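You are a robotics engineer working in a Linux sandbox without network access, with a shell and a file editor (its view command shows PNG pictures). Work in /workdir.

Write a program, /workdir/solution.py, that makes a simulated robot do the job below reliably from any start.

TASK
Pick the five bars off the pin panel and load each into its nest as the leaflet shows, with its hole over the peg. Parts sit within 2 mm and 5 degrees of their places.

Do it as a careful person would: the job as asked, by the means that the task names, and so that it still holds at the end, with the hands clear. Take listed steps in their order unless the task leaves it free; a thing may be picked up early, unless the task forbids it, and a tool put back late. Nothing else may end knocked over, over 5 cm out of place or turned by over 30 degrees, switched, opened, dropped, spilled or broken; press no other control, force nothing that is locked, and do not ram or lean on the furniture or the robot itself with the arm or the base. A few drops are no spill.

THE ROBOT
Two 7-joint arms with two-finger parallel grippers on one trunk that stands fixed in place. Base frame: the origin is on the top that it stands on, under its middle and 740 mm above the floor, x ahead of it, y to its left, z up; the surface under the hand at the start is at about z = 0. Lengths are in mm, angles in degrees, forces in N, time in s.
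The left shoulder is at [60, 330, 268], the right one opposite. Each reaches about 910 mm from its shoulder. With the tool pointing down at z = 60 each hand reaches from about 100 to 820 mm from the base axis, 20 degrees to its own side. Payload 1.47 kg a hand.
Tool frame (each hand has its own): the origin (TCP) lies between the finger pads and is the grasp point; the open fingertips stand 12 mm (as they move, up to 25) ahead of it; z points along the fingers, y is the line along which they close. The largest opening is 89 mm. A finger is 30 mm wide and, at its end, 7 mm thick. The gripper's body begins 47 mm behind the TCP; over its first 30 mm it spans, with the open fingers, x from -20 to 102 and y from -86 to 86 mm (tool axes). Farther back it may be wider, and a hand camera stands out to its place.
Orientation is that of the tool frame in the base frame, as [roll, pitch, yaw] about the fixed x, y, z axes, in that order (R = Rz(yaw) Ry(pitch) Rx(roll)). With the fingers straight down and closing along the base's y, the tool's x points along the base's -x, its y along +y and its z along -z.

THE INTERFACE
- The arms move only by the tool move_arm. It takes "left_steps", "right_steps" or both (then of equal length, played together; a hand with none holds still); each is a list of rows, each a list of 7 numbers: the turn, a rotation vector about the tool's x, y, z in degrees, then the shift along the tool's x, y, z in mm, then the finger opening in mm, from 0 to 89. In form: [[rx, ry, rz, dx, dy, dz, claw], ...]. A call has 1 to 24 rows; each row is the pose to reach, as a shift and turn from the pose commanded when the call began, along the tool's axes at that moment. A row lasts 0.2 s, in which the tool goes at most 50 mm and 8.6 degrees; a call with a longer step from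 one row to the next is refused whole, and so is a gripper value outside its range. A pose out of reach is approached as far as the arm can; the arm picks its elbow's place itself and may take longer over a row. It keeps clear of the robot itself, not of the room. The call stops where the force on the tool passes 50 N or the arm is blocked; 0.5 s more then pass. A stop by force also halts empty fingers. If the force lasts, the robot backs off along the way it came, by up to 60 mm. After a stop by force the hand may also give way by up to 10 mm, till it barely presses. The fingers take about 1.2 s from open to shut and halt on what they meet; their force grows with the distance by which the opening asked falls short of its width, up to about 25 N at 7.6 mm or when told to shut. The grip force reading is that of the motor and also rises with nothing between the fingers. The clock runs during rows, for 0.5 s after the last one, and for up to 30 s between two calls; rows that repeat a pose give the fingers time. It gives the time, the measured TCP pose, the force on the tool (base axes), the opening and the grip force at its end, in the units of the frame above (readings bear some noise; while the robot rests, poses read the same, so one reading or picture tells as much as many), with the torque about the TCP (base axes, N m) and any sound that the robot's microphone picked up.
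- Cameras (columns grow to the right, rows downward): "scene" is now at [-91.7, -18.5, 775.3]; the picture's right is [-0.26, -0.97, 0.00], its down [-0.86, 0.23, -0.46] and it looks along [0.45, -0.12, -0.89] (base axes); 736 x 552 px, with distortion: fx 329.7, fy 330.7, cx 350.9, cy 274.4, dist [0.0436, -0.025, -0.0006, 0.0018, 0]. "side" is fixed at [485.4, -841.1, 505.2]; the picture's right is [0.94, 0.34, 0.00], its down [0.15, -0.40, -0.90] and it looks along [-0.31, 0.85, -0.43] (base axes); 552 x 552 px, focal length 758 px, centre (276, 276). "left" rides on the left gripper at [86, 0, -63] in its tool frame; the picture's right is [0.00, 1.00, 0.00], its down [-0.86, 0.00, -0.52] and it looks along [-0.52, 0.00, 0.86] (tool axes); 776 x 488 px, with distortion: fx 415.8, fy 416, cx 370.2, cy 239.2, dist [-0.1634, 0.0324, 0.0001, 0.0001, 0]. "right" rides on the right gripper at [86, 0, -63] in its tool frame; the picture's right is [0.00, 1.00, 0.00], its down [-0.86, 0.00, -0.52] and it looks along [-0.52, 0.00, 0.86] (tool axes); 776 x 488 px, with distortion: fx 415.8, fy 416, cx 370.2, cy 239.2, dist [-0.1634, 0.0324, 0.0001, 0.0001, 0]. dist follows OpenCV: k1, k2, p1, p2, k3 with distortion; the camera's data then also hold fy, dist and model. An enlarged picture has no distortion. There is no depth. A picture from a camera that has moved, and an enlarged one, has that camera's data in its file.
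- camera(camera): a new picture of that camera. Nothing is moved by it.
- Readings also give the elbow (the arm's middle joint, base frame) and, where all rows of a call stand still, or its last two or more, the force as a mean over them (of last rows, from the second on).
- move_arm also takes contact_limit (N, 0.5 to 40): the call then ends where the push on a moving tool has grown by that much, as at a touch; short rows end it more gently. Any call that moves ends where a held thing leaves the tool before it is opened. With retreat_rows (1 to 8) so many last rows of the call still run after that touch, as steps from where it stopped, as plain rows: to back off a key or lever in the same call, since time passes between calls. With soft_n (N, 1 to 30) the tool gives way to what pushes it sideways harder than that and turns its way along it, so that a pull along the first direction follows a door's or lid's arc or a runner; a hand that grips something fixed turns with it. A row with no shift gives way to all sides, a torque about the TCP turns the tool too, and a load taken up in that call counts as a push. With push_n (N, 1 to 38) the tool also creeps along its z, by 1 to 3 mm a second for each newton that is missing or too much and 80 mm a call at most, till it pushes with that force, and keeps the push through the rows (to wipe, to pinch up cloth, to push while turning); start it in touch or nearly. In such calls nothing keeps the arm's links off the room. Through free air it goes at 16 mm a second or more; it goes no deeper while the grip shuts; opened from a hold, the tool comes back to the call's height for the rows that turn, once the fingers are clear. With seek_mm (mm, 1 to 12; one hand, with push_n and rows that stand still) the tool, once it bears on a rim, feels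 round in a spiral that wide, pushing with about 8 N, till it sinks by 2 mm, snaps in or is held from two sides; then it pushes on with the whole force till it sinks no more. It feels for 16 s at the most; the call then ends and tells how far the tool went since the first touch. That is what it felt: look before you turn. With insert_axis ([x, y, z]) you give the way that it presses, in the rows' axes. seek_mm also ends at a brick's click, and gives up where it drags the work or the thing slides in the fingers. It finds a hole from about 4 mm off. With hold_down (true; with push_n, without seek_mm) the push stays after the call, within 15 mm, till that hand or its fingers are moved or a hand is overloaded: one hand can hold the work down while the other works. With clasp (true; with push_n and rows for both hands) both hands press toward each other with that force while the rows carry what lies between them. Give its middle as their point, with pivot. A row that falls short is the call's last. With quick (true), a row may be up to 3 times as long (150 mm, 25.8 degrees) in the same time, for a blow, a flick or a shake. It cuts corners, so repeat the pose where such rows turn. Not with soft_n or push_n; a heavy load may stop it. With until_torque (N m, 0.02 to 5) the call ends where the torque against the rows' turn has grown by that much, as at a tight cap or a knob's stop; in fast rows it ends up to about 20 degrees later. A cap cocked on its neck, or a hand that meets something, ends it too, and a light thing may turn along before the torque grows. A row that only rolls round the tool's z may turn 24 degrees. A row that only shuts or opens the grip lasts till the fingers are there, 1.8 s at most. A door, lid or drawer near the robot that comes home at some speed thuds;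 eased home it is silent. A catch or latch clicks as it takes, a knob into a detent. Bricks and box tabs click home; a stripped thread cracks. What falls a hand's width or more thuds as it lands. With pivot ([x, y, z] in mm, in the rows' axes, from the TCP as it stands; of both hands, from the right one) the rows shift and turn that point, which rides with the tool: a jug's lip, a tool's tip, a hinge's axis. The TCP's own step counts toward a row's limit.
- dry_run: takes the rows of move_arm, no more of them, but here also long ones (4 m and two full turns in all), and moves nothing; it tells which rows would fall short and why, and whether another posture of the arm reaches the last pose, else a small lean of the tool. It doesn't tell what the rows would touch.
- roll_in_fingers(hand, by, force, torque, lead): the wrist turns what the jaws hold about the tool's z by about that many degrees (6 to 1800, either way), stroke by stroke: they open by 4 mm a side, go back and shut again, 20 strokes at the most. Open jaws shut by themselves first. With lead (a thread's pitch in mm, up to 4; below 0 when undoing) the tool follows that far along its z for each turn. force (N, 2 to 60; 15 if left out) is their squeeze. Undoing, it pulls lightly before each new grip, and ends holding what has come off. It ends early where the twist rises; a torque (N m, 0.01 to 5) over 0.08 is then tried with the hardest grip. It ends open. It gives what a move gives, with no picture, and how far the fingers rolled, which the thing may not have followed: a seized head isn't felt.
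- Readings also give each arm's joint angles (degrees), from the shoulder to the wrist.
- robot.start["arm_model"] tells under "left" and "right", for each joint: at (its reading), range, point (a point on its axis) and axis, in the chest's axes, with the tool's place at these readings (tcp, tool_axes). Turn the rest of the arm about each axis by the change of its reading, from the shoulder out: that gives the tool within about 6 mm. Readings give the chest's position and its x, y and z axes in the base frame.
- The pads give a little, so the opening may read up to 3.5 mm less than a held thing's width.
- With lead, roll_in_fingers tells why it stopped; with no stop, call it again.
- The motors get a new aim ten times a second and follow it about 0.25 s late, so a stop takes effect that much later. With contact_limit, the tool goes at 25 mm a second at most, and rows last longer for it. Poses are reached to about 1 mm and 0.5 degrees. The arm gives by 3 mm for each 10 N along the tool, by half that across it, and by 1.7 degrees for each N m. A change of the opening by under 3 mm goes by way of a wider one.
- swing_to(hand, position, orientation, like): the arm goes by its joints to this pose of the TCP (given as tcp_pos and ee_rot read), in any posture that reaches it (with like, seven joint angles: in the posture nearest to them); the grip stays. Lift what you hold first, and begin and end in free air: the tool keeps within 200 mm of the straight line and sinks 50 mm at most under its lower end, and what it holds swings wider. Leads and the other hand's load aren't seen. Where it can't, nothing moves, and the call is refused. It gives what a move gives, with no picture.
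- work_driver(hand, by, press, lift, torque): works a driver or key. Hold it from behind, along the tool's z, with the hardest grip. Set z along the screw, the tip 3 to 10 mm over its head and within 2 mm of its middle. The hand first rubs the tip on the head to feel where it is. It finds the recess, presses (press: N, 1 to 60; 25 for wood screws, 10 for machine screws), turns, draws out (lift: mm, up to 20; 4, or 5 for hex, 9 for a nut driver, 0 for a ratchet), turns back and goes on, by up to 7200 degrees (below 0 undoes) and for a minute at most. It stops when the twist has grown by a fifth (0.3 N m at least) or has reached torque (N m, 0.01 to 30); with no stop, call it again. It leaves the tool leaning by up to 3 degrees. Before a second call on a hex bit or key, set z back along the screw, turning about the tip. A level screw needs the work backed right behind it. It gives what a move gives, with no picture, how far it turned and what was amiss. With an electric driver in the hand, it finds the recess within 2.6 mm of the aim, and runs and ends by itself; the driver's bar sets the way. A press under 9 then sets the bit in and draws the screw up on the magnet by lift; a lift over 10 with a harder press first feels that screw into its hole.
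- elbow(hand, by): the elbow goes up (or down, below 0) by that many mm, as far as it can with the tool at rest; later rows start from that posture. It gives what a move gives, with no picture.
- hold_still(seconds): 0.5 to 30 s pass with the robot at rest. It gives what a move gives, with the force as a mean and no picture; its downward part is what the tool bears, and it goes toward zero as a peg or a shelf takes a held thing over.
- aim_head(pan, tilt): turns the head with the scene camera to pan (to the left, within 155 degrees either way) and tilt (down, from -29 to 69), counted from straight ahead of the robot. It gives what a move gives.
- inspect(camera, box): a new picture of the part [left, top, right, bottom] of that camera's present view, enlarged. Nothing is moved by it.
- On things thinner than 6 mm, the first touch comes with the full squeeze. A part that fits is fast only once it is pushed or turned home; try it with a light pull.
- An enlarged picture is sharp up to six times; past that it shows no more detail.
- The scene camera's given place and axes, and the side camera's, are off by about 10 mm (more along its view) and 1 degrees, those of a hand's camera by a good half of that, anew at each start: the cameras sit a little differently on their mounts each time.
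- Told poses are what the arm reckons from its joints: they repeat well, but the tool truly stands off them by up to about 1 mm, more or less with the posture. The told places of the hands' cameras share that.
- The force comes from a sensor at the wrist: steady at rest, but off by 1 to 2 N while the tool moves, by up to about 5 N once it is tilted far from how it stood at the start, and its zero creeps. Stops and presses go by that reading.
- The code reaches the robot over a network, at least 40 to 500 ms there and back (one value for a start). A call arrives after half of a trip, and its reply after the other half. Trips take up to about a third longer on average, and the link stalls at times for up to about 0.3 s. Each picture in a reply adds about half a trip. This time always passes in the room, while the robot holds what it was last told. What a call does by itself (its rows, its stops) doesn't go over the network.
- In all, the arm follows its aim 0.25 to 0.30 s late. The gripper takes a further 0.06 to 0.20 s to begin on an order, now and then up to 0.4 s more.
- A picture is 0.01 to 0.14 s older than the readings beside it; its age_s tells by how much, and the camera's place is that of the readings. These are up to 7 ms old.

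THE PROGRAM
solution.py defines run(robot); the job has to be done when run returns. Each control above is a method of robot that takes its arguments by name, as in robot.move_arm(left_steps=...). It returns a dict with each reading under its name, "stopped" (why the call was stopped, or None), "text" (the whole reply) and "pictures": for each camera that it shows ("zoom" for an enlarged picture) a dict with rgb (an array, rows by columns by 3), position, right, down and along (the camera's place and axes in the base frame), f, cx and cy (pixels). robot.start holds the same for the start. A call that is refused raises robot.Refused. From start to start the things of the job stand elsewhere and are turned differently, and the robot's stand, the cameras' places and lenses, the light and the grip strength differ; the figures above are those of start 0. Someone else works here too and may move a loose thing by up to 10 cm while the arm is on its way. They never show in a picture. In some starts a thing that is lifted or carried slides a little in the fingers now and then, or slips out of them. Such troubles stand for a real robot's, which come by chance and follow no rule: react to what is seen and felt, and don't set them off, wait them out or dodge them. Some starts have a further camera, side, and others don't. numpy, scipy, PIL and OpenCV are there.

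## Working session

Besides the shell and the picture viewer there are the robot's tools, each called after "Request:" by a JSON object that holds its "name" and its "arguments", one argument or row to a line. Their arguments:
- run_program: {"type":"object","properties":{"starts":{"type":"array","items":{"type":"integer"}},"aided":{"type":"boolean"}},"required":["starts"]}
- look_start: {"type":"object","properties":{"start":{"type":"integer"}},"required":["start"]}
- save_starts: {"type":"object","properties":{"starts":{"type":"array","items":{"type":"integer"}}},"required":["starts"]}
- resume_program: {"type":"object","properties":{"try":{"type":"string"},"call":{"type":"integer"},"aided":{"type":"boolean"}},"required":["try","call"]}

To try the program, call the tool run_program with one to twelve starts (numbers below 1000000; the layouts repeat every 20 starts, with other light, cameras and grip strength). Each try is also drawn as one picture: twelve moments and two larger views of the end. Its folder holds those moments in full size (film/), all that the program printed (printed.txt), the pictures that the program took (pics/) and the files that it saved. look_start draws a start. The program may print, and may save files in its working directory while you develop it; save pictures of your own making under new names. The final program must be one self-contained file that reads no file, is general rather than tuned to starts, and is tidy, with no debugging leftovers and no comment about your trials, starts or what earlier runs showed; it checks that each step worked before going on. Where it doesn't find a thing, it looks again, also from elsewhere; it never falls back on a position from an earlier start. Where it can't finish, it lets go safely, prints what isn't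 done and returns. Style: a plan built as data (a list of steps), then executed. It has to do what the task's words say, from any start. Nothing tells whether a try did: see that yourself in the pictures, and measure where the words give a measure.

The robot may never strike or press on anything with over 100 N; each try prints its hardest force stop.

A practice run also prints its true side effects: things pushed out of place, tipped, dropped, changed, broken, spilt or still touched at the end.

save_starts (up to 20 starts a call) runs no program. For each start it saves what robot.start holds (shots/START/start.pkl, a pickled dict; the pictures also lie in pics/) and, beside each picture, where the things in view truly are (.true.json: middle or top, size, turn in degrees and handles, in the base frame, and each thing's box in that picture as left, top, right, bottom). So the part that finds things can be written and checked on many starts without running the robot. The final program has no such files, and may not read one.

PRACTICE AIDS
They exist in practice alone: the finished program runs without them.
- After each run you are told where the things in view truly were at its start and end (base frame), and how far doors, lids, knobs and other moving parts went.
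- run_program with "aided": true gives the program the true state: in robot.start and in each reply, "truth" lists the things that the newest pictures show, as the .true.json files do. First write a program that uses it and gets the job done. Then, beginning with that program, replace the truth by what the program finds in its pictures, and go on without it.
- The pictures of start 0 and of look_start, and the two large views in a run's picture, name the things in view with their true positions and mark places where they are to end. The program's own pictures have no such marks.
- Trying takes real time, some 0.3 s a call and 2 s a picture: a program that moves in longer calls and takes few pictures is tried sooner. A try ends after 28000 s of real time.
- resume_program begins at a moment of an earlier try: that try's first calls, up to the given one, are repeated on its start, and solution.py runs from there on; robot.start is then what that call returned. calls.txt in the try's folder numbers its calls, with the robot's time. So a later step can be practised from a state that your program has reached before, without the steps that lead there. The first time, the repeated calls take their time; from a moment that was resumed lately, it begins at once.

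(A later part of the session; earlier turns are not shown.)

```bash
cd /workdir; cat src/60_arm.py src/65_grips.py src/80_plan.py
```

```text
# ---------------------------------------------------------------- moving

def tool_yaw(pose):
    return np.degrees(np.arctan2(-pose[..., 0, 1], pose[..., 1, 1]))


def in_rows(start, poses, step, turn=7.0):
    """These poses with enough others between them that no row is longer than step or turn."""
    rows = []
    for pose in poses:
        change = between(start, pose)
        count = max(1, int(np.ceil(max(np.linalg.norm(change[:3]) / step, np.linalg.norm(change[3:]) / turn) - 1e-6)))
        rows += [start @ small(change * k / count) for k in range(1, count + 1)]
        start = pose
    return rows


def arc(start, end, turn):
    """Poses along the straight line from start to end, while the tool turns by turn about the vertical."""
    level = [frame(yaw=-tool_yaw(pose)) @ pose for pose in (start, end)]
    tilt = between(*level) * [0, 0, 0, 1, 1, 1]
    shift = end[:3, 3] - start[:3, 3]
    count = int(np.ceil(max(np.linalg.norm(shift) / 28, np.hypot(turn, np.linalg.norm(tilt)) / 6.5, 1)))
    poses = []
    for share in np.arange(1, count + 1) / count:
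        pose = frame(yaw=tool_yaw(start) + turn * share) @ level[0] @ small(tilt * share)
        pose[:3, 3] = start[:3, 3] + shift * share
        poses.append(pose)
    return poses


class Arm:
    """One arm. pose is where the tool reads; aim is where it was last told to be."""

    def __init__(self, robot, side):
        self.robot, self.side = robot, side
        self.base = np.add(robot.start["arm_model"][side]["point"][0], robot.start["chest position"])
        self.read(robot.start)
        self.aim, self.opening = self.pose, self.gap

    def read(self, reply):
        self.pose = frame(reply[self.side + "_tcp_pos"], *reply[self.side + "_ee_rot"][::-1])
        self.gap = reply[self.side + "_finger_gap"]
        self.joints = reply[self.side + "_joint angles"]

    def steps(self, poses):
        rows, before = [], np.zeros(3)
        for pose in poses:
            shift, turn = np.split(between(self.aim, pose), 2)
            before = min(turn, turn - 360 * unit(turn), key=lambda way: np.linalg.norm(way - before))
            rows.append(np.r_[before, shift, self.opening].tolist())
        return {self.side + "_steps": rows}

    def move(self, poses, step=30.0, **options):
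        """Go through the poses. Returns None, or why the robot stopped the move."""
        rows = in_rows(self.aim, poses, step)
        for first in range(0, len(rows), 24):
            batch = rows[first:first + 24]
            reply = self.robot.move_arm(**self.steps(batch), **options)
            self.read(reply)
            off = between(batch[-1], self.pose)
            if reply["stopped"] or np.linalg.norm(off[:3]) > 4 or np.linalg.norm(off[3:]) > 2:
                self.aim = self.pose
                if reply["stopped"]:
                    return reply["stopped"]
                raise OutOfReach("the arm fell short")
            self.aim = batch[-1] @ small(0.15 * off)
        return None

    def grip(self, opening):
        self.opening = opening
        self.move([self.aim])

    def trim(self):
        """Count the next shifts from where the tool reads."""
        self.aim = frame(self.pose[:3, 3] - self.aim[:3, 3]) @ self.aim

    def reaches(self, rows):
        try:
            return "every row is in reach" in self.robot.dry_run(**self.steps(rows))["text"]
        except self.robot.Refused:
            return False

    def raise_elbow(self):
        """Bring the elbow up again if it has sunk toward the side where it brings the arm against the trunk."""
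        if self.joints[2] > 10:
            with suppress(self.robot.Refused):
                self.read(self.robot.elbow(hand=self.side, by=150))
                self.aim = self.pose

    def swing(self, pose):
        """Go to a pose by the joints, into the posture with the elbow up. False if the arm cannot."""
        angles = Rotation.from_matrix(pose[:3, :3]).as_euler("xyz", degrees=True)
        upright = [float(self.bearing(pose)), -20, 0, 120, 0, 80, float(self.twist(pose))]
        try:
            reply = self.robot.swing_to(hand=self.side, position=pose[:3, 3].tolist(),
                                        orientation=angles.tolist(), like=upright)
        except self.robot.Refused:
            return False
        self.read(reply)
        self.aim = self.pose
        return not reply["stopped"]

    def wrist_offset(self, pose):
        """Where the wrist stands from the arm's base, seen from above."""
        return pose[..., :2, 3] - WRIST_BEHIND * pose[..., :2, 2] - self.base[:2]

    def bearing(self, pose):
        return np.angle(self.wrist_offset(pose) @ [1, 1j], deg=True)

    def twist(self, pose):
        """The last joint's angle at a pose, with the elbow up."""
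        return wrap(self.bearing(pose) - tool_yaw(pose) + 180)

    def is_easy(self, poses):
        """Which poses keep the wrist clear of the shoulder, and the elbow and last joint clear of their ends."""
        to_wrist = poses[:, :3, 3] - WRIST_BEHIND * poses[:, :3, 2] - self.base
        along = np.sum(to_wrist * poses[:, :3, 2], axis=1)
        span = np.hypot(np.sqrt(np.sum(to_wrist ** 2, axis=1) - along ** 2) - WRIST_OFFSET, along)
        return ((np.linalg.norm(to_wrist[:, :2], axis=1) > WRIST_ROOM - 6) & (span > TIGHTEST_FOLD)
                & (np.abs(self.twist(poses)) < EASY_TWIST + 6))

    def untwisted(self, pose):
        """The pose, turned about the vertical as far as it takes to keep the last joint from its end."""
        excess = self.twist(pose) - np.clip(self.twist(pose), -EASY_TWIST, EASY_TWIST)
        return frame(pose[:3, 3], excess) @ frame(-pose[:3, 3]) @ pose

    def eased(self, pose, room=WRIST_ROOM, share=1.0):
        """The pose, tipped about the TCP as far as it takes to keep the wrist from the shoulder."""
        out = self.wrist_offset(pose)
        lack = np.clip((room - np.linalg.norm(out)) / WRIST_BEHIND, 0, 0.6)
        tip = small(np.r_[0, 0, 0, unit(np.array([-out[1], out[0], 0])) * np.degrees(np.arcsin(lack)) * share])
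        eased = tip @ pose
        eased[:3, 3] = pose[:3, 3]
        return eased

    def turn_to(self, pose):
        """The turn about the vertical that leads to a pose without passing the last joint's end."""
        turn = wrap(tool_yaw(pose) - tool_yaw(self.aim))
        last_joint = self.joints[6] + wrap(self.bearing(pose) - self.bearing(self.aim)) - turn
        return turn + 360 * np.round((last_joint - self.twist(pose)) / 360)


# ---------------------------------------------------------------- choosing a grip

Transfer = namedtuple("Transfer", "grasp opening goal")
OPENINGS = (22.0, 18.0)


def grasps_with(least_depth):
    """Tool poses in a bar's frame, the best first: deep, upright and at the middle.

    Both corners of each fingertip reach at least least_depth below the bar's top.
    """
    ranked = []
    for facing, lean, along, depth in product((0, 180), range(-18, 19, 3), np.arange(-21, 22, 1.5), (10, 7.5, 5, 4.2, 3.5)):
        if depth - FINGER_HALF_WIDTH * abs(np.tan(np.radians(lean))) >= least_depth:
            tool = pointing_down((along, 0, BAR_HALF[2] - depth), facing, lean) @ frame((0, 0, -fingertip(13)))
            ranked.append((abs(along) + 0.4 * abs(lean) + 20 / (depth - 2.5) + facing / 1000, tool))
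    return np.array([tool for _, tool in sorted(ranked, key=lambda grasp: grasp[0])])


FIRM_GRASPS, ALL_GRASPS = grasps_with(1.5), grasps_with(-2)


def usable(bench, arm, colour, tools, opening, margin):
    """Which of these tool poses the arm takes with ease, with fingers and body clear of all other things."""
    fine = arm.is_easy(tools)
    for points, aside, above in ((finger_ends(opening), margin, 0.6), (hand_hull(opening), 4, 4)):
        if fine.any():
            fine[fine] = bench.headroom(tools[fine], points, aside, colour) > above
    return fine


def choose_transfer(bench, arm, colour, nest):
    """How to take a bar and where to: its nest, or else a cradle from which it can be taken there."""
    def fitting(grasps, bar, opening, margin):
        return grasps[usable(bench, arm, colour, bar @ grasps, opening, margin)]

    bar = bench.bars[colour]
    cradles = sorted(bench.free_cradles(colour), key=lambda cradle: np.linalg.norm((cradle - bar)[:3, 3]) // 50)
    last_grasps = fitting(FIRM_GRASPS, nest, OPENINGS[-1], 1.6)
    for grasps, margins in ((FIRM_GRASPS, (2.6, 1.6)), (ALL_GRASPS, (1.6, 0.8))):
        takes = [(fitting(grasps, bar, opening, margin), opening, margin) for margin, opening in product(margins, OPENINGS)]
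        for goal, (found, opening, margin) in product([nest] + cradles, takes):
            found = fitting(found, goal, opening, margin)
            if len(found) and (goal is nest or len(fitting(last_grasps, goal, OPENINGS[-1], 1.6))):
                return Transfer(found[0], opening, goal)
    return None


# ---------------------------------------------------------------- the plan

# A step that is needed by the ones after it ends its plan if it fails.
Step = namedtuple("Step", "what action arguments needed")

SURVEY = [
    Step("find the pin panel", Job.find_panel, (), True),
    Step("make room for the right hand", Job.make_room, (), True),
    Step("find the fixture and the leaflet", Job.overview, (), True),
    Step("read the leaflet", Job.read_leaflet, (), True),
    Step("measure the panel and the fixture", Job.calibrate, (), True),
    Step("find the bars", Job.find_bars, (), True),
]
CLOSING = [Step("take the hand clear", Job.withdraw, (), True)]
SURVEY_ROUNDS, LOADING_ROUNDS = 3, 4


def loading_plan(job):
    """A step for each bar that is not in its nest, and a check of all the nests."""
    return [Step(f"load the {colour} bar into nest {job.nests[colour] + 1}", Job.load, (colour,), False)
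            for colour in job.unloaded()] + [Step("check the nests", Job.check_nests, (), True)]


def carry_out(job, plan):
    """Do the steps in their order. Returns whether the plan's end was reached."""
    for step in plan:
        try:
            step.action(job, *step.arguments)
        except (Setback, job.robot.Refused) as trouble:
            print(f"could not {step.what}: {trouble}")
            if step.needed:
                return False
    return True


def run(robot):
    job, checked = Job(robot), False
    if any(carry_out(job, SURVEY) for _ in range(SURVEY_ROUNDS)):
        for _ in range(LOADING_ROUNDS):
            checked = carry_out(job, loading_plan(job))
            if checked and not job.unloaded():
                break
    carry_out(job, CLOSING)
    for colour in job.unloaded():
        print(f"NOT DONE: the {colour} bar is not in its nest")
    if not job.unloaded():
        print("all five bars are in their nests" + ("" if checked else ", but they could not be checked at the end"))
```

```bash
cd /workdir; cat src/70_job.py
```

```text
# ---------------------------------------------------------------- the job

CARRY_HEIGHT, CLEAR_HEIGHT, OVER_LEAFLET, SWING_HEIGHT = 112.0, 220.0, 330.0, 360.0
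GRIP_GATE, PLACE_GATE = 15.0, 11.5


class Job:
    def __init__(self, robot):
        self.robot = robot
        self.arm, self.spare = Arm(robot, "right"), Arm(robot, "left")
        self.bench = Bench()
        self.nests, self.last_seen, self.leaflet_view = None, {}, None
        self.held, self.gripped, self.in_hand = None, None, None

    # -- looking

    def look(self, box=None, calibrating=False):
        """A picture of the hand camera, tied to the marks that it shows."""
        if box is None:
            picture = self.robot.camera(camera="right")["pictures"]["right"]
        else:
            picture = self.robot.inspect(camera="right", box=[int(v) for v in box])["pictures"]["zoom"]
        view = View(picture)
        view.tool = view.told @ np.linalg.inv(CAMERA)
        view.tool[:3, 3] = self.arm.pose[:3, 3]
        view.pose = view.tool @ self.bench.mount
        view.mask_fingers(self.bench.mount, self.arm.gap)
        self.bench.tie(view, calibrating)
        return view

    def viewpoint(self, target, yaw, slant, distance):
        """Tool pose that shows the target clear of the fingers, along a line slant off the vertical."""
        pose = self.arm.eased(pointing_down(target, yaw, 20 - slant))
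        for _ in range(2):
            in_view = put(pose @ CAMERA, distance * unit(np.array([0, -0.2, 1])))
            pose = self.arm.eased(frame(target - in_view) @ pose)
        return pose

    def look_at(self, target, yaw, slant, distance, **how):
        """Go where the target can be seen and take a picture; None if no such place is in reach."""
        for more_slant, farther in ((0, 0), (0, 50), (12, 50), (-12, 100)):
            if self.travel(self.viewpoint(target, yaw, slant + more_slant, distance + farther)):
                return self.look(**how)
        return None

    # -- travelling

    def is_free(self, poses):
        opening = max(self.arm.gap, self.arm.opening)
        points = np.r_[hand_hull(opening), finger_ends(opening)]
        if self.held:
            points = np.r_[points, put(self.in_hand, BAR_HULL)]
        if "leaflet" not in self.bench.parts:
            return min(put(pose, points)[:, 2].min() for pose in poses) > SHEET_HEIGHT + 10
        return self.bench.headroom(poses, points, 6, self.held).min() > 4

    def routes(self, goal):
        """Ways to a pose: up, across with a turn, and down; the low and direct ones first."""
        start = self.arm.aim
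        lowest = CARRY_HEIGHT if "leaflet" in self.bench.parts else OVER_LEAFLET
        middle = self.bench.parts["panel"][:3, 3] if "panel" in self.bench.parts else start[:3, 3]
        turn = self.arm.turn_to(goal)
        for floor in (lowest, lowest + 70, OVER_LEAFLET + 20):
            top, over = (raised(pose, max(0, floor - pose[2, 3])) for pose in (start, goal))
            ways = [[(over, turn)]]
            if abs(turn) > 40:
                for spot in (top[:3, 3], (*middle[:2], floor), over[:3, 3]):
                    before, after = top.copy(), over.copy()
                    before[:3, 3] = after[:3, 3] = spot
                    ways.append([(before, 0), (after, turn), (over, 0)])
                ways.insert(1, ways.pop(0))
            for way in ways:
                across = [top]
                for pose, by in way:
                    if np.linalg.norm(between(across[-1], pose)) > 0.01 or by:
                        across += arc(across[-1], pose, by)
                across = [self.arm.eased(pose, WRIST_ROOM_ON_THE_WAY, min(1, k / 3, (len(across) - 1 - k) / 3))
                          for k, pose in enumerate(across)]
                if self.is_free(across):
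                    yield across[int(floor <= start[2, 3]):] + [goal] * int(floor > goal[2, 3] or len(across) == 1)

    def follow(self, route):
        """Go along a route, each leg after a dry run of it."""
        rows = in_rows(self.arm.aim, route, 29, 6.8)
        for first in range(0, len(rows), 23):
            self.arm.raise_elbow()
            if not self.arm.reaches(rows[first:first + 23]):
                raise OutOfReach("the way is out of reach")
            self.go(rows[first:first + 23])

    def travel(self, goal, may_unwind=True):
        """Go to a pose by a clear route; where the arm cannot go on, by the next one. False if none is left."""
        for tried in range(8):
            for route in islice(self.routes(goal), tried, tried + 1):
                with suppress(OutOfReach):
                    self.follow(route)
                    return True
        return may_unwind and self.arm.is_easy(goal[None])[0] and self.unwind(goal) and self.travel(goal, False)

    def hover(self, tool, height):
        """Go to a place over a pose. False unless the arm can come down to that pose from there."""
        if not self.travel(backed_off(tool, height)):
            return False
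        self.arm.raise_elbow()
        return self.arm.reaches(in_rows(self.arm.aim, [tool], 20))

    def go(self, poses, **options):
        """Move through poses. With a contact limit, tells whether a touch ended the move."""
        stop = self.arm.move(poses, **options)
        if self.held and self.arm.gap < 4:
            self.lose()
        if stop and not ("contact_limit" in options and "as much as was asked" in stop):
            raise Setback(stop)
        return bool(stop)

    def rise(self, height=CARRY_HEIGHT):
        if self.arm.aim[2, 3] < height - 1:
            self.go([raised(self.arm.aim, height - self.arm.aim[2, 3])], step=12)

    def close_in(self, tool, view):
        """Bring the tool truly to a pose, by how far off it reads in this view.

        The joints stick a little, but alike whenever they come the same way. So the tool always
        comes from above, and does so again with its aim corrected until it is there.
        """
        arm, wanted = self.arm, tool @ np.linalg.inv(small(view.slack))
        for _ in range(4):
            miss = between(wanted, arm.pose)
            if np.linalg.norm(miss[:2]) < 0.35 and abs(miss[2]) < 1 and np.linalg.norm(miss[3:]) < 0.9:
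                break
            self.go([backed_off(wanted, 7), backed_off(wanted, 3), wanted], step=9)
            arm.trim()
        return wanted

    def lower(self, gate, by, limit):
        """Go straight down from a pose until something is touched. Returns how far down the tool came."""
        goal = frame(gate[:3, 3] - self.arm.aim[:3, 3]) @ self.arm.aim
        self.go([backed_off(goal, -by)], step=1.0, contact_limit=limit)
        return np.linalg.norm((gate - self.arm.pose)[:3, 3])

    # -- steps of the survey

    def find_panel(self):
        """Find the pin panel roughly with the head camera, turning the head if it is not in view."""
        self.bench, picture = Bench(), self.robot.start["pictures"]["scene"]
        for pan in (None, 0, -40, 40, -80, 80):
            if pan is not None:
                self.robot.aim_head(pan=pan, tilt=62)
                picture = self.robot.camera(camera="scene")["pictures"]["scene"]
            panel = find_parts(View(picture)).get("panel")
            if panel is not None:
                self.bench.parts["panel"] = panel
                return
        raise Setback("the pin panel is not in view")

    def make_room(self):
        """Turn the mast's bracket square to the panel and park the left hand high and aside."""
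        panel, spare = self.bench.parts["panel"], self.spare
        self.bench.head_pan = float(np.clip(heading(panel), -150, 150))
        self.robot.aim_head(pan=self.bench.head_pan, tilt=62)
        spots = [spare.base + (300 * np.cos(a), 300 * np.sin(a), 0) for a in np.radians(np.arange(30, -70, -5))]
        depth = max(300, local(panel, spare.aim[:3, 3])[0])
        spot = next((p for p in spots if local(panel, p)[0] < depth), spots[-1])
        lifted = raised(spare.aim, max(0, OVER_LEAFLET + 30 - spare.aim[2, 3]))
        parked = spare.aim.copy()
        parked[:3, 3] = (*spot[:2], 470)
        spare.move([lifted, parked], step=40)
        if spare.pose[2, 3] < OVER_LEAFLET:
            raise Setback("the left hand is still in the way")

    def unwind(self, pose):
        """Swing to a pose high over the bench, which leaves the arm in its plain elbow-up posture."""
        self.go([raised(self.arm.aim, max(0, SWING_HEIGHT - self.arm.aim[2, 3]))])
        return self.arm.swing(raised(pose, max(0, SWING_HEIGHT - pose[2, 3])))

    def overview(self):
        """From above the leaflet's height, find the panel, the fixture and the leaflet."""
        bench, arm = self.bench, self.arm
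        panel = bench.parts.pop("panel")
        arm.opening = WIDE_OPEN
        for x, y, lean in ((60, -150, 15), (60, -280, 15), (60, 0, 12), (120, -170, 5), (110, -400, 20), (60, 200, 12)):
            pose = arm.eased(arm.untwisted(pointing_down(put(panel, (x, y, SWING_HEIGHT)), heading(panel), lean)))
            if not (self.travel(pose) if bench.survey else self.unwind(pose)):
                continue
            view = self.look()
            for name, pose in find_parts(view).items():
                if is_new(name, pose, bench.parts):
                    bench.parts[name] = pose
            bench.tie(view, calibrating=True)
            if len(bench.parts) == len(PARTS):
                return
        missing = [name for name in PARTS if name not in bench.parts]
        bench.parts.setdefault("panel", panel)
        raise Setback("not found: " + ", ".join(missing))

    def read_leaflet(self):
        """Read from the leaflet's drawing which bar belongs in which nest."""
        bench, arm = self.bench, self.arm
        for x, y, lean in ((20, -70, 4), (0, -130, 0), (40, -10, 8)):
            leaflet = bench.parts["leaflet"]
            if not self.travel(arm.eased(arm.untwisted(pointing_down(put(leaflet, (x, y, SWING_HEIGHT)), heading(leaflet), lean)))):
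                continue
            view = self.look()
            bench.parts["leaflet"] = find_parts(view).get("leaflet", leaflet)
            if not bench.fit_leaflet(view):
                continue
            drawing = view.pixels(put(bench.parts["leaflet"] @ SHEET, lattice([0, 120], [0, -205], [0])))
            zoom = self.look(box=np.clip(np.r_[drawing.min(0), drawing.max(0)], 0, np.tile(view.size, 2)))
            zoom.pose = view.pose @ np.linalg.inv(view.told) @ zoom.told
            self.nests, self.leaflet_view = bench.read_plan(zoom), view
            if self.nests:
                bench.survey.append(view)
                return
        raise Setback("the leaflet could not be read")

    def calibrate(self):
        """See panel and fixture from both sides, which fixes their poses and the camera's mount."""
        bench = self.bench
        self.arm.opening = 22
        for name, side, y, slant in (("panel", 0, 0, 2), ("fixture", 0, 0, 4), ("fixture", 180, 0, 26),
                                     ("panel", 180, -55, 24), ("panel", 180, 55, 14)):
            part = bench.parts[name]
            place = put(part, (-10, y, 30)), heading(part) + side, slant, 225
            if abs(self.arm.twist(self.viewpoint(*place))) < EASY_TWIST:
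                self.look_at(*place, calibrating=True)
        if not (bench.spans("panel") and bench.spans("fixture")):
            raise Setback("the marks on the panel and the fixture could not be confirmed")
        bench.fit_leaflet(self.leaflet_view)

    def find_bars(self):
        """Find the five bars in the survey's pictures of the panel."""
        bench = self.bench
        panel = bench.parts["panel"]
        views = [view for view in bench.survey if view.pose[2, 3] < SWING_HEIGHT and view.shows(put(panel, [[0, 0, 30]]))[0]]
        grey = put(panel, PANEL.light)
        bench.white = np.median(np.concatenate([view.colours(grey)[view.shows(grey)] for view in views]), axis=0)
        bench.find_bars(views, panel[:3, 3], 170, [34], LYING)
        for colour in LOOKS:
            self.last_seen[colour] = bench.bars.get(colour, panel)[:3, 3]

    # -- keeping track of the bars

    def forget(self, colour):
        self.last_seen[colour] = self.bench.bars.pop(colour)[:3, 3]

    def lose(self):
        colour, self.held = self.held, None
        self.last_seen[colour] = self.arm.pose[:3, 3]
        raise Setback(f"the {colour} bar has left the fingers")

    def search(self, colour):
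        """Look for a bar round where it was last, then on the panel and fixture, then farther out."""
        bench, last = self.bench, self.last_seen[colour] * (1, 1, 0)
        spots = [last] + sorted((put(bench.parts[name], (0, y, 0)) for name in ("panel", "fixture") for y in (-80, 80)),
                                key=lambda spot: np.linalg.norm(spot - last))
        spots += [last + 150 * np.array([np.cos(a), np.sin(a), 0]) for a in np.radians(np.arange(0, 360, 60))]
        self.arm.opening = WIDE_OPEN
        for spot in spots:
            yaw = self.arm.bearing(frame(spot)) + 180
            places = [put(frame(spot, yaw), (0, side, 25)) for side in (-45, 45)]
            views = [view for place, slant in zip(places, (24, 12)) if (view := self.look_at(place, yaw, slant, 240))]
            if views:
                bench.find_bars(views, spot, 125, [6, 20, 34, 52], FALLEN)
            if colour in bench.bars:
                return
        raise Blocked(f"the {colour} bar is not to be seen")

    def refit(self, colour, views):
        """Measure a bar afresh where it is thought to be; if it is not there, it counts as missing."""
        bar = track_bar(views, self.bench.bars[colour])
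        print('   refit', colour, between(self.bench.bars[colour], bar), round(support(views, bar, IS_SIDE), 2), round(support(views, bar, ~IS_SIDE, 2), 2), round(hole_miss(views, bar), 2))
        if not is_there(views, bar):
            self.forget(colour)
            raise Setback(f"the {colour} bar is not where it was")
        self.bench.bars[colour] = bar

    def look_in_hand(self):
        """Measure how the bar sits between the fingers. Returns the picture of the surroundings."""
        view = self.look()
        whole = view.from_tool(self.bench.mount)
        corners = whole.pixels(put(self.in_hand, BAR_HULL))
        zoom = self.look(box=np.clip(np.r_[corners.min(0) - 35, corners.max(0) + 35], 0, np.tile(view.size, 2)))
        near = [whole, zoom.from_tool(self.bench.mount)]
        bar = fit_held_bar(near, self.gripped, self.in_hand)
        print('   hand', self.held, between(self.gripped, bar), round(support(near, bar, IS_SIDE), 2), round(support(near, bar, ~IS_SIDE, 2), 2), len(view.sightings))
        if support(near, bar, ~IS_SIDE, 2) < 0.4:
            raise Setback(f"the {self.held} bar cannot be made out in the fingers")
        self.in_hand = bar
        return view

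    def is_seated(self, colour):
        if colour not in self.bench.bars:
            return False
        off = between(self.bench.nest(self.nests[colour]), self.bench.bars[colour])
        return np.all(np.abs(off) < (3, 1.8, 2, 8, 3, 3))

    # -- handling

    def pick(self, colour):
        """Take a bar, measuring it twice on the way down. Returns where it is to go."""
        bench, arm = self.bench, self.arm
        transfer = choose_transfer(bench, arm, colour, bench.nest(self.nests[colour]))
        if transfer is None:
            raise Blocked(f"the fingers have no room at the {colour} bar")
        print('  pick', colour, 'z', round(bench.bars[colour][2, 3], 1), 'tip', put(transfer.grasp, [0, 0, 24.7]), 'lean', round(np.degrees(np.arcsin(transfer.grasp[0, 2]))), transfer.opening, 'to', transfer.goal[:3, 3])
        arm.opening, tool = transfer.opening, bench.bars[colour] @ transfer.grasp
        if not self.hover(tool, 58):
            raise Blocked(f"the {colour} bar is out of reach")
        views = []
        for _ in range(2):
            views.append(self.look())
            self.refit(colour, views)
            tool = bench.bars[colour] @ transfer.grasp
            if not usable(bench, arm, colour, tool[None], transfer.opening, 0.4)[0]:
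                raise Setback(f"the {colour} bar has shifted")
            gate = self.close_in(backed_off(tool, GRIP_GATE), views[-1])
        if self.lower(gate, GRIP_GATE, 5) < GRIP_GATE - 1.5:
            for other in [other for other, bar in bench.bars.items() if np.linalg.norm((bar - tool)[:2, 3]) < 80]:
                self.forget(other)
            raise Setback(f"the fingers met something beside the {colour} bar")
        arm.grip(0)
        off = between(np.linalg.inv(transfer.grasp), np.linalg.inv(arm.pose @ small(views[-1].slack)) @ bench.bars[colour])
        print('   grip', off, arm.gap)
        self.forget(colour)
        if not 10.5 < arm.gap < 14.5:
            raise Setback(f"the fingers closed to {arm.gap} mm on the {colour} bar")
        self.held, self.gripped = colour, np.linalg.inv(transfer.grasp) @ small(off * (1, 0, 1, 0, 1, 0))
        self.in_hand = self.gripped
        self.go([backed_off(arm.aim, 16)], step=4)
        self.rise()
        return transfer.goal

    def tool_for(self, goal):
        """The tool's pose when the held bar is at a goal."""
        return goal @ np.linalg.inv(self.in_hand)

    def room_to_let_go(self, goal):
        """The widest opening with which the fingers can let the held bar go at a goal, if any."""
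        return next((o for o in OPENINGS if usable(self.bench, self.arm, self.held, self.tool_for(goal)[None], o, 0.4)[0]), None)

    def place(self, goal):
        """Lower the held bar into a nest or a cradle, and let it go once it is down."""
        arm, colour = self.arm, self.held
        if not self.hover(self.tool_for(goal), 42):
            raise Setback(f"the place for the {colour} bar is out of reach")
        view = self.look_in_hand()
        for nudge in (0, 0, 1.3, -1.3):
            above = raised(goal @ frame((nudge, 0, 0)), PLACE_GATE)
            for _ in range(3):
                opening, tool = self.room_to_let_go(goal), self.tool_for(above)
                if opening is None:
                    raise Setback(f"the {colour} bar sits too far off in the fingers")
                self.close_in(tool, view)
                view = self.look_in_hand()
                if np.linalg.norm(between(tool, self.tool_for(above))) < 1.5:
                    break
            gate = self.close_in(self.tool_for(above), view)
            down = self.lower(gate, PLACE_GATE + 2.5, 7)
            print('   down', round(down - PLACE_GATE, 1), between(gate, arm.pose))
            if down > PLACE_GATE - 3.2:
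                self.let_go(goal, opening)
                return
            self.go([raised(arm.aim, down + 3)], step=4)
        raise Setback(f"the {colour} bar does not go down into its place")

    def let_go(self, expected, opening):
        """Open, rise, and measure where the bar has come to lie."""
        colour, self.held = self.held, None
        self.bench.bars[colour] = expected
        self.arm.grip(opening)
        self.go([raised(self.arm.aim, 16)], step=4)
        self.rise(self.arm.aim[2, 3] + 34)
        self.refit(colour, [self.look()])

    def put_on_bench(self):
        """Set the held bar down by touch on the nearest bare spot of the bench."""
        arm = self.arm
        spots = sorted(lattice(*[np.arange(-240, 241, 20)] * 2, [0]), key=np.linalg.norm)
        tools = np.array([frame(spot - (0, 0, arm.aim[2, 3] - 30)) @ arm.aim for spot in spots])
        tools = tools[self.bench.headroom(tools, lattice(*[np.arange(-45, 46, 15)] * 2, [22]), 10) > 0]
        for tool in tools[usable(self.bench, arm, None, raised(tools, 10), 40, 10)][:40:8]:
            if self.hover(tool, 45):
                break
        self.go([raised(arm.aim, 20 - arm.aim[2, 3])], step=1.5, contact_limit=4)
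        self.last_seen[self.held], self.held = arm.pose[:3, 3], None

    def free_hand(self):
        """Leave the hand empty, open and raised. A bar that it holds goes into a free cradle, or else on the bench."""
        arm = self.arm
        with suppress(Setback):
            if self.held:
                self.rise()
                cradles = [cradle for cradle in self.bench.free_cradles(self.held) if self.room_to_let_go(cradle)]
                if cradles:
                    self.place(min(cradles, key=lambda cradle: np.linalg.norm(between(arm.aim, self.tool_for(cradle)))))
        with suppress(Setback):
            if self.held:
                self.rise()
                self.put_on_bench()
        if self.held:
            raise Setback(f"the {self.held} bar could not be set down")
        if arm.opening < OPENINGS[-1]:
            arm.grip(OPENINGS[0])
        self.rise()

    # -- steps of the loading

    def load(self, colour):
        """Bring a bar into its nest, by way of a cradle if it cannot be gripped well where it lies."""
        for _ in range(8):
            try:
                self.free_hand()
                if colour not in self.bench.bars:
                    self.search(colour)
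                if self.is_seated(colour):
                    return
                self.place(self.pick(colour))
            except Blocked:
                raise
            except Setback as setback:
                print(f"{setback}; trying again")
        if not self.is_seated(colour):
            raise Setback("it failed too often")

    def check_nests(self):
        """See from two places that each loaded bar is still in its nest, with its hole round the peg."""
        self.free_hand()
        self.arm.opening, fixture = WIDE_OPEN, self.bench.parts["fixture"]
        views = [view for y in (-40, 40) if (view := self.look_at(put(fixture, (0, y, NEST_FLOOR)), heading(fixture), 14, 200))]
        if not views:
            raise Setback("the fixture cannot be looked at")
        for colour in filter(self.is_seated, LOOKS):
            nest = self.bench.nest(self.nests[colour])
            print('   check', colour, round(hole_miss(views, nest), 2), round(support(views, self.bench.bars[colour], IS_SIDE), 2), round(support(views, nest, IS_SIDE), 2))
            if hole_miss(views, nest) > 2 or support(views, self.bench.bars[colour], IS_SIDE) < 0.5:
                self.forget(colour)

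    def withdraw(self):
        self.free_hand()
        self.rise(CLEAR_HEIGHT)

    def unloaded(self):
        """The bars that are not in their nests: those that lie highest first, the missing ones last."""
        heights = {colour: bar[2, 3] for colour, bar in self.bench.bars.items()}
        return sorted((colour for colour in LOOKS if not self.is_seated(colour)), key=lambda colour: -heights.get(colour, 0))
```

```bash
cd /workdir/dev; cat fd.py fshow.py g2.py exp_drag.py drop.py tail_rec.py build.sh rep.py t30.py; ls
```

```text
from rep import *
import time
SV={}
def survey(s,b):
    if s not in SV:
        SV.clear(); SV[s]=[]
        for x in pickle.load(open(f'/workdir/dev/survey{s}.pkl','rb')):
            v=View(unpack(x['pic'])); v.pose,v.tool=x['pose'],x['tool']; v.mask_fingers(b.mount,x['gap']); v.heights=b.heights; SV[s].append(v)
    return SV[s]
def cases():
    for d in pickle.load(open('/workdir/dev/fallen2.pkl','rb')):
        b=Bench(); b.parts=dict(d['parts']); b.mount_error=d['mount']; b.white=d['white']; b.head_pan=heading(b.parts['panel'])
        vs=[]
        for s in d['views']:
            v=View(unpack(s['pic'])); v.pose,v.tool=s['pose'],s['tool']; v.mask_fingers(b.mount,s['gap']); v.heights=b.heights; vs.append(v)
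        b.survey=survey(d['start'],b)
        b.bars={c:frame(t['centre'],t['yaw']+90) for c,t in {**d['others'],**d['bars']}.items() if c!=d['colour']}
        for c in LOOKS:
            if c!=d['colour'] and c not in b.bars: b.bars[c]=frame((0,900,0))
        spot=np.mean([v.at_height([v.centre+[0,-0.2*416]],25)[0] for v in vs],axis=0)*(1,1,0)
        t=np.array(d['t']['centre'])*(1,1,0)
        if np.linalg.norm(spot-t)>100: spot=t+unit(spot-t)*100
        yield d,b,vs,spot
def verdict(d,B):
    if B is None: return 'MISS'
    t=d['t']; e=B[:3,3]-t['centre']; z=put(B,BAR_HULL)[:,2]; dy=wrap(heading(B)-t['yaw']-90+180*(t['tilt']>90))
    side=abs(t['tilt']-90)<30
    ok=np.linalg.norm(e)<2.5 and (abs(dy)<5 or side) and abs(z.min()-t['foot_top_z'][0])<2.5 and abs(z.max()-t['foot_top_z'][1])<2.5
    return ('ok  ' if ok else 'BAD ')+f'{e.round(1)} dyaw {dy:.0f} z {z.min():.1f} {z.max():.1f}'
if __name__=='__main__':
  want=[int(a) for a in sys.argv[1:]]
  for i,(d,b,vs,spot) in enumerate(cases()):
    if want and i not in want: continue
    t=time.time(); b.find_bars(vs,spot,125); t=time.time()-t
    print(i,d['start'],d['k0'],d['colour'].ljust(5),'tilt',d['t']['tilt'],d['t']['foot_top_z'],f'{t:.0f}s',verdict(d,b.bars.get(d['colour'])),flush=True)
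from fd import *
want=[int(a) for a in sys.argv[1:]]; ims=[]
for i,(d,b,vs,spot) in enumerate(cases()):
    if i not in want: continue
    row=[]
    for v in vs:
        c=v.pixels(np.array(d['t']['centre'])); im=cv2.getRectSubPix(v.rgb,(171,171),tuple(map(float,c)))[...,::-1]
        im=cv2.resize((255*(np.clip(im,0,255)/255)**0.75).astype(np.uint8),None,fx=1.5,fy=1.5,interpolation=cv2.INTER_CUBIC); cv2.putText(im,str(i),(4,16),0,0.6,(0,255,255),2); row.append(im)
    ims.append(np.hstack(row))
while len(ims)%3: ims.append(ims[0]*0)
cv2.imwrite('a.png',np.vstack([np.hstack(ims[k:k+3]) for k in range(0,len(ims),3)]))
from t30 import *
from functools import lru_cache
import time
TURNS=[frame(yaw=y)[:4] for y in (0,90,180,270)]
@lru_cache
def any_grasps(half):
    hx,hy,hz=half; tip=fingertip(2*hy)
    face=lattice(np.arange(-hx+0.5,hx,1.0),[0],np.arange(-hz+0.5,hz,1.0))
    tools,costs=[],[]
    for lean in range(-48,49,6):
        R=pointing_down((0,0,0),0,lean)
        P=lattice(np.arange(-hx-13,hx+13.1,1.5),[0],np.arange(-hz-0,hz+9,0.8))
        loc=local(R,face[None]-P[:,None]); inside=(np.abs(loc[...,0])<14.5)&(loc[...,2]<0)
        area=inside.sum(1); deep=np.where(inside,hz-face[:,2]+0.5,0).max(1); mid=(inside*face[:,0]).sum(1)/np.maximum(area,1)
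        ok=(area>=18)&(deep>=3)
        for p,a,m in zip(P[ok],area[ok],mid[ok]):
            T=R.copy(); T[:3,3]=p-tip*R[:3,2]; tools.append(T); costs.append((abs(m)+6)/a**0.5)
    return np.array(tools),np.array(costs)
def options(bar):
    for roll,yaw in product((0,90,180,270),(0,90,180,270)):
        R=frame(roll=roll)@frame(yaw=yaw); F=bar@R
        if F[2,2]>0.6 and abs(F[2,1])<0.6:
            half=tuple(np.round(np.abs(R[:3,:3]).T@BAR_HALF,1)); G,c=any_grasps(half); yield half,R@G,c
def rescue(b,a,colour,fam=(6.5,3,35),clear=(1.5,),margin=0.8):
    bar=b.bars[colour]; best=None
    for half,G,c in options(bar):
        if half[1] not in fam: continue
        T=bar@G; tilt=np.degrees(np.arccos(-T[:,2,2])); k=(tilt<36)&a.is_easy(T)
        T,c=T[k],c[k]+tilt[k]/60
        if not len(T): continue
        for cl in clear:
            op=2*half[1]+2*cl
            pts=finger_ends(op)+[0,0,fingertip(2*half[1])-fingertip(op)]
            ok=b.headroom(T,pts,margin,colour)>0.6
            if ok.any(): ok[ok]=b.headroom(T[ok],hand_hull(op),2,colour)>2
            if ok.any() and (best is None or c[ok].min()<best[0]): best=(c[ok].min(),half[1],T[ok][c[ok].argmin()])
    return best
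BODY=lattice(np.linspace(-35,35,29),[-6.5,0,6.5],[0])
if __name__=='__main__':
    rng=np.random.default_rng(0); a=FA()
    print([len(any_grasps(h)[0]) for h in ((35,6.5,3),(35,3,6.5),(6.5,35,3))])
    for run in ('015_start100','015_start110','015_start103'):
        log=get_log(run); b=bench_of(log[-1][2]['bench']); del log
        for name,z,X in (('panel',24,(-45,35)),('fixture',32,(-30,30)),('fixture',28,(-30,30)),('gap',0,(-70,60))):
            res=[]; t=time.time(); tries=0
            while len(res)<25 and tries<30000:
                tries+=1
                part=b.parts['panel' if name=='gap' else name]; y=rng.uniform(-200,-158) if name=='gap' else rng.uniform(-150,150)
                B=part@frame((rng.uniform(*X),y,z+3),rng.uniform(-180,180)); b.bars={}
                h=b.heights(put(B,BODY))
                if h.max()>z+0.5 or (h>z-0.5).mean()<0.4: continue
                b.bars={'red':B}; r=rescue(b,a,'red',(6.5,)); r2=r or rescue(b,a,'red',(35,))
                res.append((r is not None,r2 is not None,r2[0] if r2 else 0))
                if not r2: print('      none',local(part,B[:3,3]).round(),round(wrap(heading(B)-heading(part))))
            res=np.array(res); print(run,name,z,len(res),'cross %.2f any %.2f'%tuple(res[:,:2].mean(0)),'cost',np.percentile(res[:,2],[50,90]),round(time.time()-t,1))


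def true_of(robot, colour):
    o = robot.camera(camera='right')
    return [(t['centre'], t['yaw'], t['tilt']) for t in o['truth'] if colour in t['name']]
def drag(job, colour, bar, lean, shift, turn, force, facing=180):
    arm = job.arm; arm.opening = 0
    yaw = heading(bar) + (0 if abs(wrap(heading(bar) - facing)) < 90 else 180)
    R = pointing_down((0, 0, 0), yaw, lean)
    corners = put(R, lattice([-15.5, 15.5], [0], [24.7])); low = corners[corners[:, 2].argmin()] if lean else corners.mean(0)
    tool = frame(bar[:3, 3] + (0, 0, 3) - low) @ R
    job.hover(tool, 50); print('before', colour, true_of(job.robot, colour))
    job.go([raised(tool, 8)], step=9); arm.trim()
    print('  touched', job.go([raised(tool, -4)], step=1.0, contact_limit=3), between(tool, arm.pose))
    job.go([raised(arm.aim, -force / 3.3)])
    start = arm.aim; goal = frame(bar[:3, 3] + bar[:3, 0] * shift, turn) @ frame(-bar[:3, 3]) @ start; p0 = arm.pose
    print('  pressed', _R.log[-1][2]['right_wrist_force'])
    st = job.go([goal], step=2.0, contact_limit=7); o = _R.log[-1][2]
    print('  drag', lean, shift, turn, force, o['right_wrist_force'], st, (arm.pose - p0)[:3, 3])
    job.go([raised(arm.aim, 50)], step=10); print('after ', colour, true_of(job.robot, colour))
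    return frame(bar[:3, 0] * shift) @ bar
def lay(job, colour, goal):
    arm = job.arm; job.pick(colour)
    tool = job.tool_for(goal); job.hover(tool, 40); job.go([raised(tool, 8)], step=9); arm.trim()
    job.go([raised(tool, -4)], step=1.0, contact_limit=3); job.held = None; arm.grip(20); job.rise(130)
def run(robot):
    job = Job(robot); carry_out(job, SURVEY); b = job.bench
    red = b.bars['red']; s = np.sign(red[0, 0])
    drag(job, 'red', red, 0, 10 * s, 0, 5); drag(job, 'red', red, -15, -10 * s, 0, 5)
    job.arm.grip(22)
    g = b.parts['panel'] @ frame((100, -100, 3), 180 * (b.bars['steel'][0, 0] < 0)); lay(job, 'steel', g)
    drag(job, 'steel', g, 0, 20, 0, 6); drag(job, 'steel', g, 20, -20, 0, 6); drag(job, 'steel', g, 0, 0, 30, 10)
    job.arm.grip(22)
    g = b.parts['fixture'] @ frame((0, 90, 36), 180 * (b.bars['black'][0, 0] < 0)); lay(job, 'black', g)
    g = raised(g, -5)
    drag(job, 'black', g, -15, 20, 0, 6); drag(job, 'black', g, -15, -20, 0, 12)


# ---- dev: deliberate drops
DROPS_PER_BAR = 2
class _Dropper:
    def __init__(s, r):
        s._r = r; s.start = r.start; s.Refused = r.Refused; s.left = None; s.count = {}
        s.rng = np.random.default_rng(int(abs(r.start['right_tcp_pos'][0] * 1000 + r.start['pictures']['scene']['rgb'].sum())))
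    def __getattr__(s, n): return getattr(s._r, n)
    def move_arm(s, **kw):
        job = _JOBS[0]; c = job.held
        if not c or 'right_steps' not in kw: s.left = None; return s._r.move_arm(**kw)
        if s.left is None: s.left = int(s.rng.uniform(3, 62)) if s.count.get(c, 0) < DROPS_PER_BAR else 10 ** 6
        rows = kw['right_steps']
        if s.left >= len(rows) or 'contact_limit' in kw: s.left = max(0, s.left - len(rows)); return s._r.move_arm(**kw)
        k = s.left; s.left = None; s.count[c] = s.count.get(c, 0) + 1
        s._r.move_arm(right_steps=rows[:k] + [r[:6] + [19] for r in rows[k:k + 3]])
        o = dict(s._r.move_arm(right_steps=[[0] * 7]))
        print('DROP', c, o['right_tcp_pos']); o['stopped'] = 'dropped on purpose'
        return o
_run0 = run
def run(robot): _run0(_Dropper(robot))


import pickle as _pk
_JOBS = []; MAX_CALLS = globals().get('MAX_CALLS', 1200)
_init = Job.__init__
def _new(self, robot): _JOBS.append(self); _init(self, robot)
Job.__init__ = _new
class _Rec:
    def __init__(s, r): s._r = r; s.start = r.start; s.Refused = r.Refused; s.log = [('start', {}, s._pack(r.start))]; s.nd = 0
    def _pack(s, o):
        o = dict(o)
        o['pictures'] = {k: {**p, 'rgb': cv2.imencode('.png', p['rgb'])[1]} for k, p in o.get('pictures', {}).items()}
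        if _JOBS and hasattr(_JOBS[0], 'bench'):
            b = _JOBS[0].bench; o['bench'] = dict(parts=dict(b.parts), bars=dict(b.bars), mount=b.mount_error.copy(), held=getattr(_JOBS[0], 'held', None), in_hand=getattr(_JOBS[0], 'in_hand', None))
        return o
    def __getattr__(s, n):
        def f(**kw):
            if len(s.log) > MAX_CALLS: raise SystemExit('dev: too many calls')
            try: o = getattr(s._r, n)(**kw)
            except s.Refused as e:
                s.log.append((n, kw, str(e))); print('   [refused]', n, str(e)[:150]); raise
            s.log.append((n, kw, s._pack(o)))
            if n == 'dry_run' and 'every row' not in o['text']:
                s.nd += 1
                if s.nd < 3: print('   [dry %d]' % (len(s.log) - 1), o['text'][o['text'].find('('):][:110].replace('(1 is at the shoulder)',''))
            elif n != 'dry_run': s.nd = 0
            if o.get('stopped') and 'as much as was asked' not in o['stopped']: print('   [stop %d]' % (len(s.log) - 1), o['stopped'][:200])
            return o
        return f
_run = run
def run(robot):
    global _R
    _R = r = _Rec(robot)
    np.set_printoptions(precision=2, suppress=True, linewidth=170)
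    try: _run(r)
    except SystemExit as e: print(e)
    finally:
        r.log.append(('end', {}, r._pack({})))
        _pk.dump(r.log, open('log.pkl', 'wb'))
cd /workdir && cat src/[0-9]*.py $EXTRA dev/tail_rec.py > solution.py && python -c "import ast;ast.parse(open(\"solution.py\").read())"
from lib import *
def unpack(p): return {**p,'rgb':cv2.imdecode(p['rgb'],1)}
def get_log(run): return pickle.load(open(f'/workdir/runs/{run}/log.pkl','rb'))
def views(run,only=None,tie=True):
    log=get_log(run); b=Bench(); end=log[-1][2].get('bench')
    if end: b.parts=dict(end['parts']); b.mount_error=end['mount']
    out={}; last=None
    for k,(n,kw,o) in enumerate(log):
        if isinstance(o,str): continue
        if 'right_tcp_pos' in o and n!='dry_run': last=o
        if n in('camera','inspect') and kw['camera']=='right' and (only is None or k in only):
            v=View(unpack(list(o['pictures'].values())[0]))
            v.tool=v.told@np.linalg.inv(CAMERA); v.tool[:3,3]=last['right_tcp_pos']
            v.pose=v.tool@b.mount; v.mask_fingers(b.mount,last['right_finger_gap']); v.kind=n; v.rec=o; v.gap=last['right_finger_gap']
            if tie and end: b.tie(v)
            out[k]=v
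    return b,out,log
def truth(start):
    t={}
    for cam in('scene','right','left','side'):
        try: th=json.load(open(f'/workdir/shots/{start%20}/pics/000_{cam}.true.json'))['things']
        except FileNotFoundError: continue
        for x in th: t[x['name'].replace('drilled ','').replace(' bar','')]=x
    return t
from rep import *
class FA(Arm):
    def __init__(s): s.base=np.array([60.,-330,268])
def bench_of(o):
    b=Bench(); b.parts=dict(o['parts']); b.bars=dict(o['bars']); b.head_pan=heading(b.parts['panel']); return b
if __name__=='__main__':
  log=get_log('015_start110'); b=bench_of(log[-1][2]['bench']); a=FA(); B=b.bars['blue']
  T=B@ALL_GRASPS
  print(a.is_easy(T).sum(),len(T),(b.headroom(T,finger_ends(18),0.8,'blue')>0.6).sum(),(b.headroom(T,hand_hull(18),4,'blue')>4).sum(),usable(b,a,'blue',T,18,0.8).sum())
  print(a.twist(T[:2]), b.parts['leaflet'],b.parts['panel'])
  ok=a.is_easy(T)&(b.headroom(T,finger_ends(18),0.8,'blue')>0.6)
  print(b.headroom(T[ok],hand_hull(18),4,'blue').max(), np.unique(tool_yaw(T[ok]).round()))
  print(log[0][2]['arm_model']['right'])
S.py
a.png
b.png
ba0.py
base.py
base2.py
build.sh
c.png
cam.py
cams.pkl
chk.py
det.py
drop.py
ed.py
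exp_drag.py
fallen.pkl
fallen2.pkl
fd.py
fshow.py
g2.py
hd.py
held.pkl
heldtrue.pkl
j.py
k2.py
kin.py
kv.py
lib.py
lm.py
ls.py
m1.py
mkfall.py
mkfall2.py
mkheld.py
mksv.py
mont.py
o1.txt
o2.txt
rep.py
run_full.py
run_survey.py
scene_0.png
scene_12.png
scene_16.png
scene_4.png
scene_8.png
sol_010.py
src_v15
survey40.pkl
survey41.pkl
survey43.pkl
survey44.pkl
survey46.pkl
survey53.pkl
sw.py
t1.py
t10.py
t11.py
t12.py
t13.py
t14.py
t15.py
t16.py
t17.py
t18.py
t19.py
t2.py
t20.py
t21.py
t22.py
t3.py
t30.py
t31.py
t32.py
t33.py
t4.py
t5.py
t6.py
t7.py
t8.py
t9.py
tail_rec.py
```

```bash
cd /workdir/dev; cat lib.py ed.py; python fshow.py 5 39 9 19 21 10 11 18 29 0 3 34; (timeout 550 python fd.py 5 39 9 19 21 10 > o1.txt & timeout 550 python fd.py 11 18 29 0 3 34 > o2.txt; wait); cat o1.txt o2.txt
```

```text
import glob,types,sys,pickle,json,numpy as np,cv2
src=''.join(open(f).read() for f in sorted(glob.glob('/workdir/src/[0-9]*.py')))
open('/workdir/dev/S.py','w').write(src)
import S
from S import *
np.set_printoptions(precision=2,suppress=True,linewidth=170)
def load(path):
    p=json.load(open(path.replace('.png','.json')))
    p['rgb']=cv2.imread(path)[...,::-1].copy(); return p
def xyy(T): return None if T is None else np.round([T[0,3],T[1,3],heading(T)],1).tolist()
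def sub(path,a,b):
    path='/workdir/src/'+path
    s=open(path).read(); assert s.count(a)==1,(path,a,s.count(a)); open(path,'w').write(s.replace(a,b))
5 40 487 red   tilt 90 [0.0, 13.0] 20s MISS
9 41 161 brass tilt 38 [0.0, 48.0] 17s MISS
10 41 709 steel tilt 23 [24.0, 44.0] 23s BAD [-21.8  88.8   4.8] dyaw 119 z 20.4 57.2
19 43 555 red   tilt 0 [0.0, 6.0] 9s MISS
21 43 618 brass tilt 180 [24.0, 30.0] 13s MISS
39 53 39 brass tilt 90 [24.0, 37.0] 14s MISS
0 40 125 blue  tilt 180 [28.0, 34.0] 6s BAD [-0.4 -0.7  1.3] dyaw 0 z 27.3 37.4
3 40 431 steel tilt 0 [32.0, 38.0] 4s BAD [-1.4 -0.5  2.2] dyaw 0 z 30.2 44.2
11 41 741 red   tilt 0 [24.0, 30.0] 6s BAD [11.6 14.3 21.9] dyaw 168 z 21.9 75.9
18 43 483 steel tilt 0 [24.0, 30.0] 5s BAD [ 2.2  6.9 14.2] dyaw 14 z 21.3 61.1
29 44 825 black tilt 93 [24.0, 46.0] 15s BAD [  10.4 -189.7   20.9] dyaw 88 z 50.6 61.2
34 46 402 black tilt 0 [0.0, 6.0] 16s BAD [ 0.9 -1.4  3.9] dyaw 0 z 1.1 12.8
```

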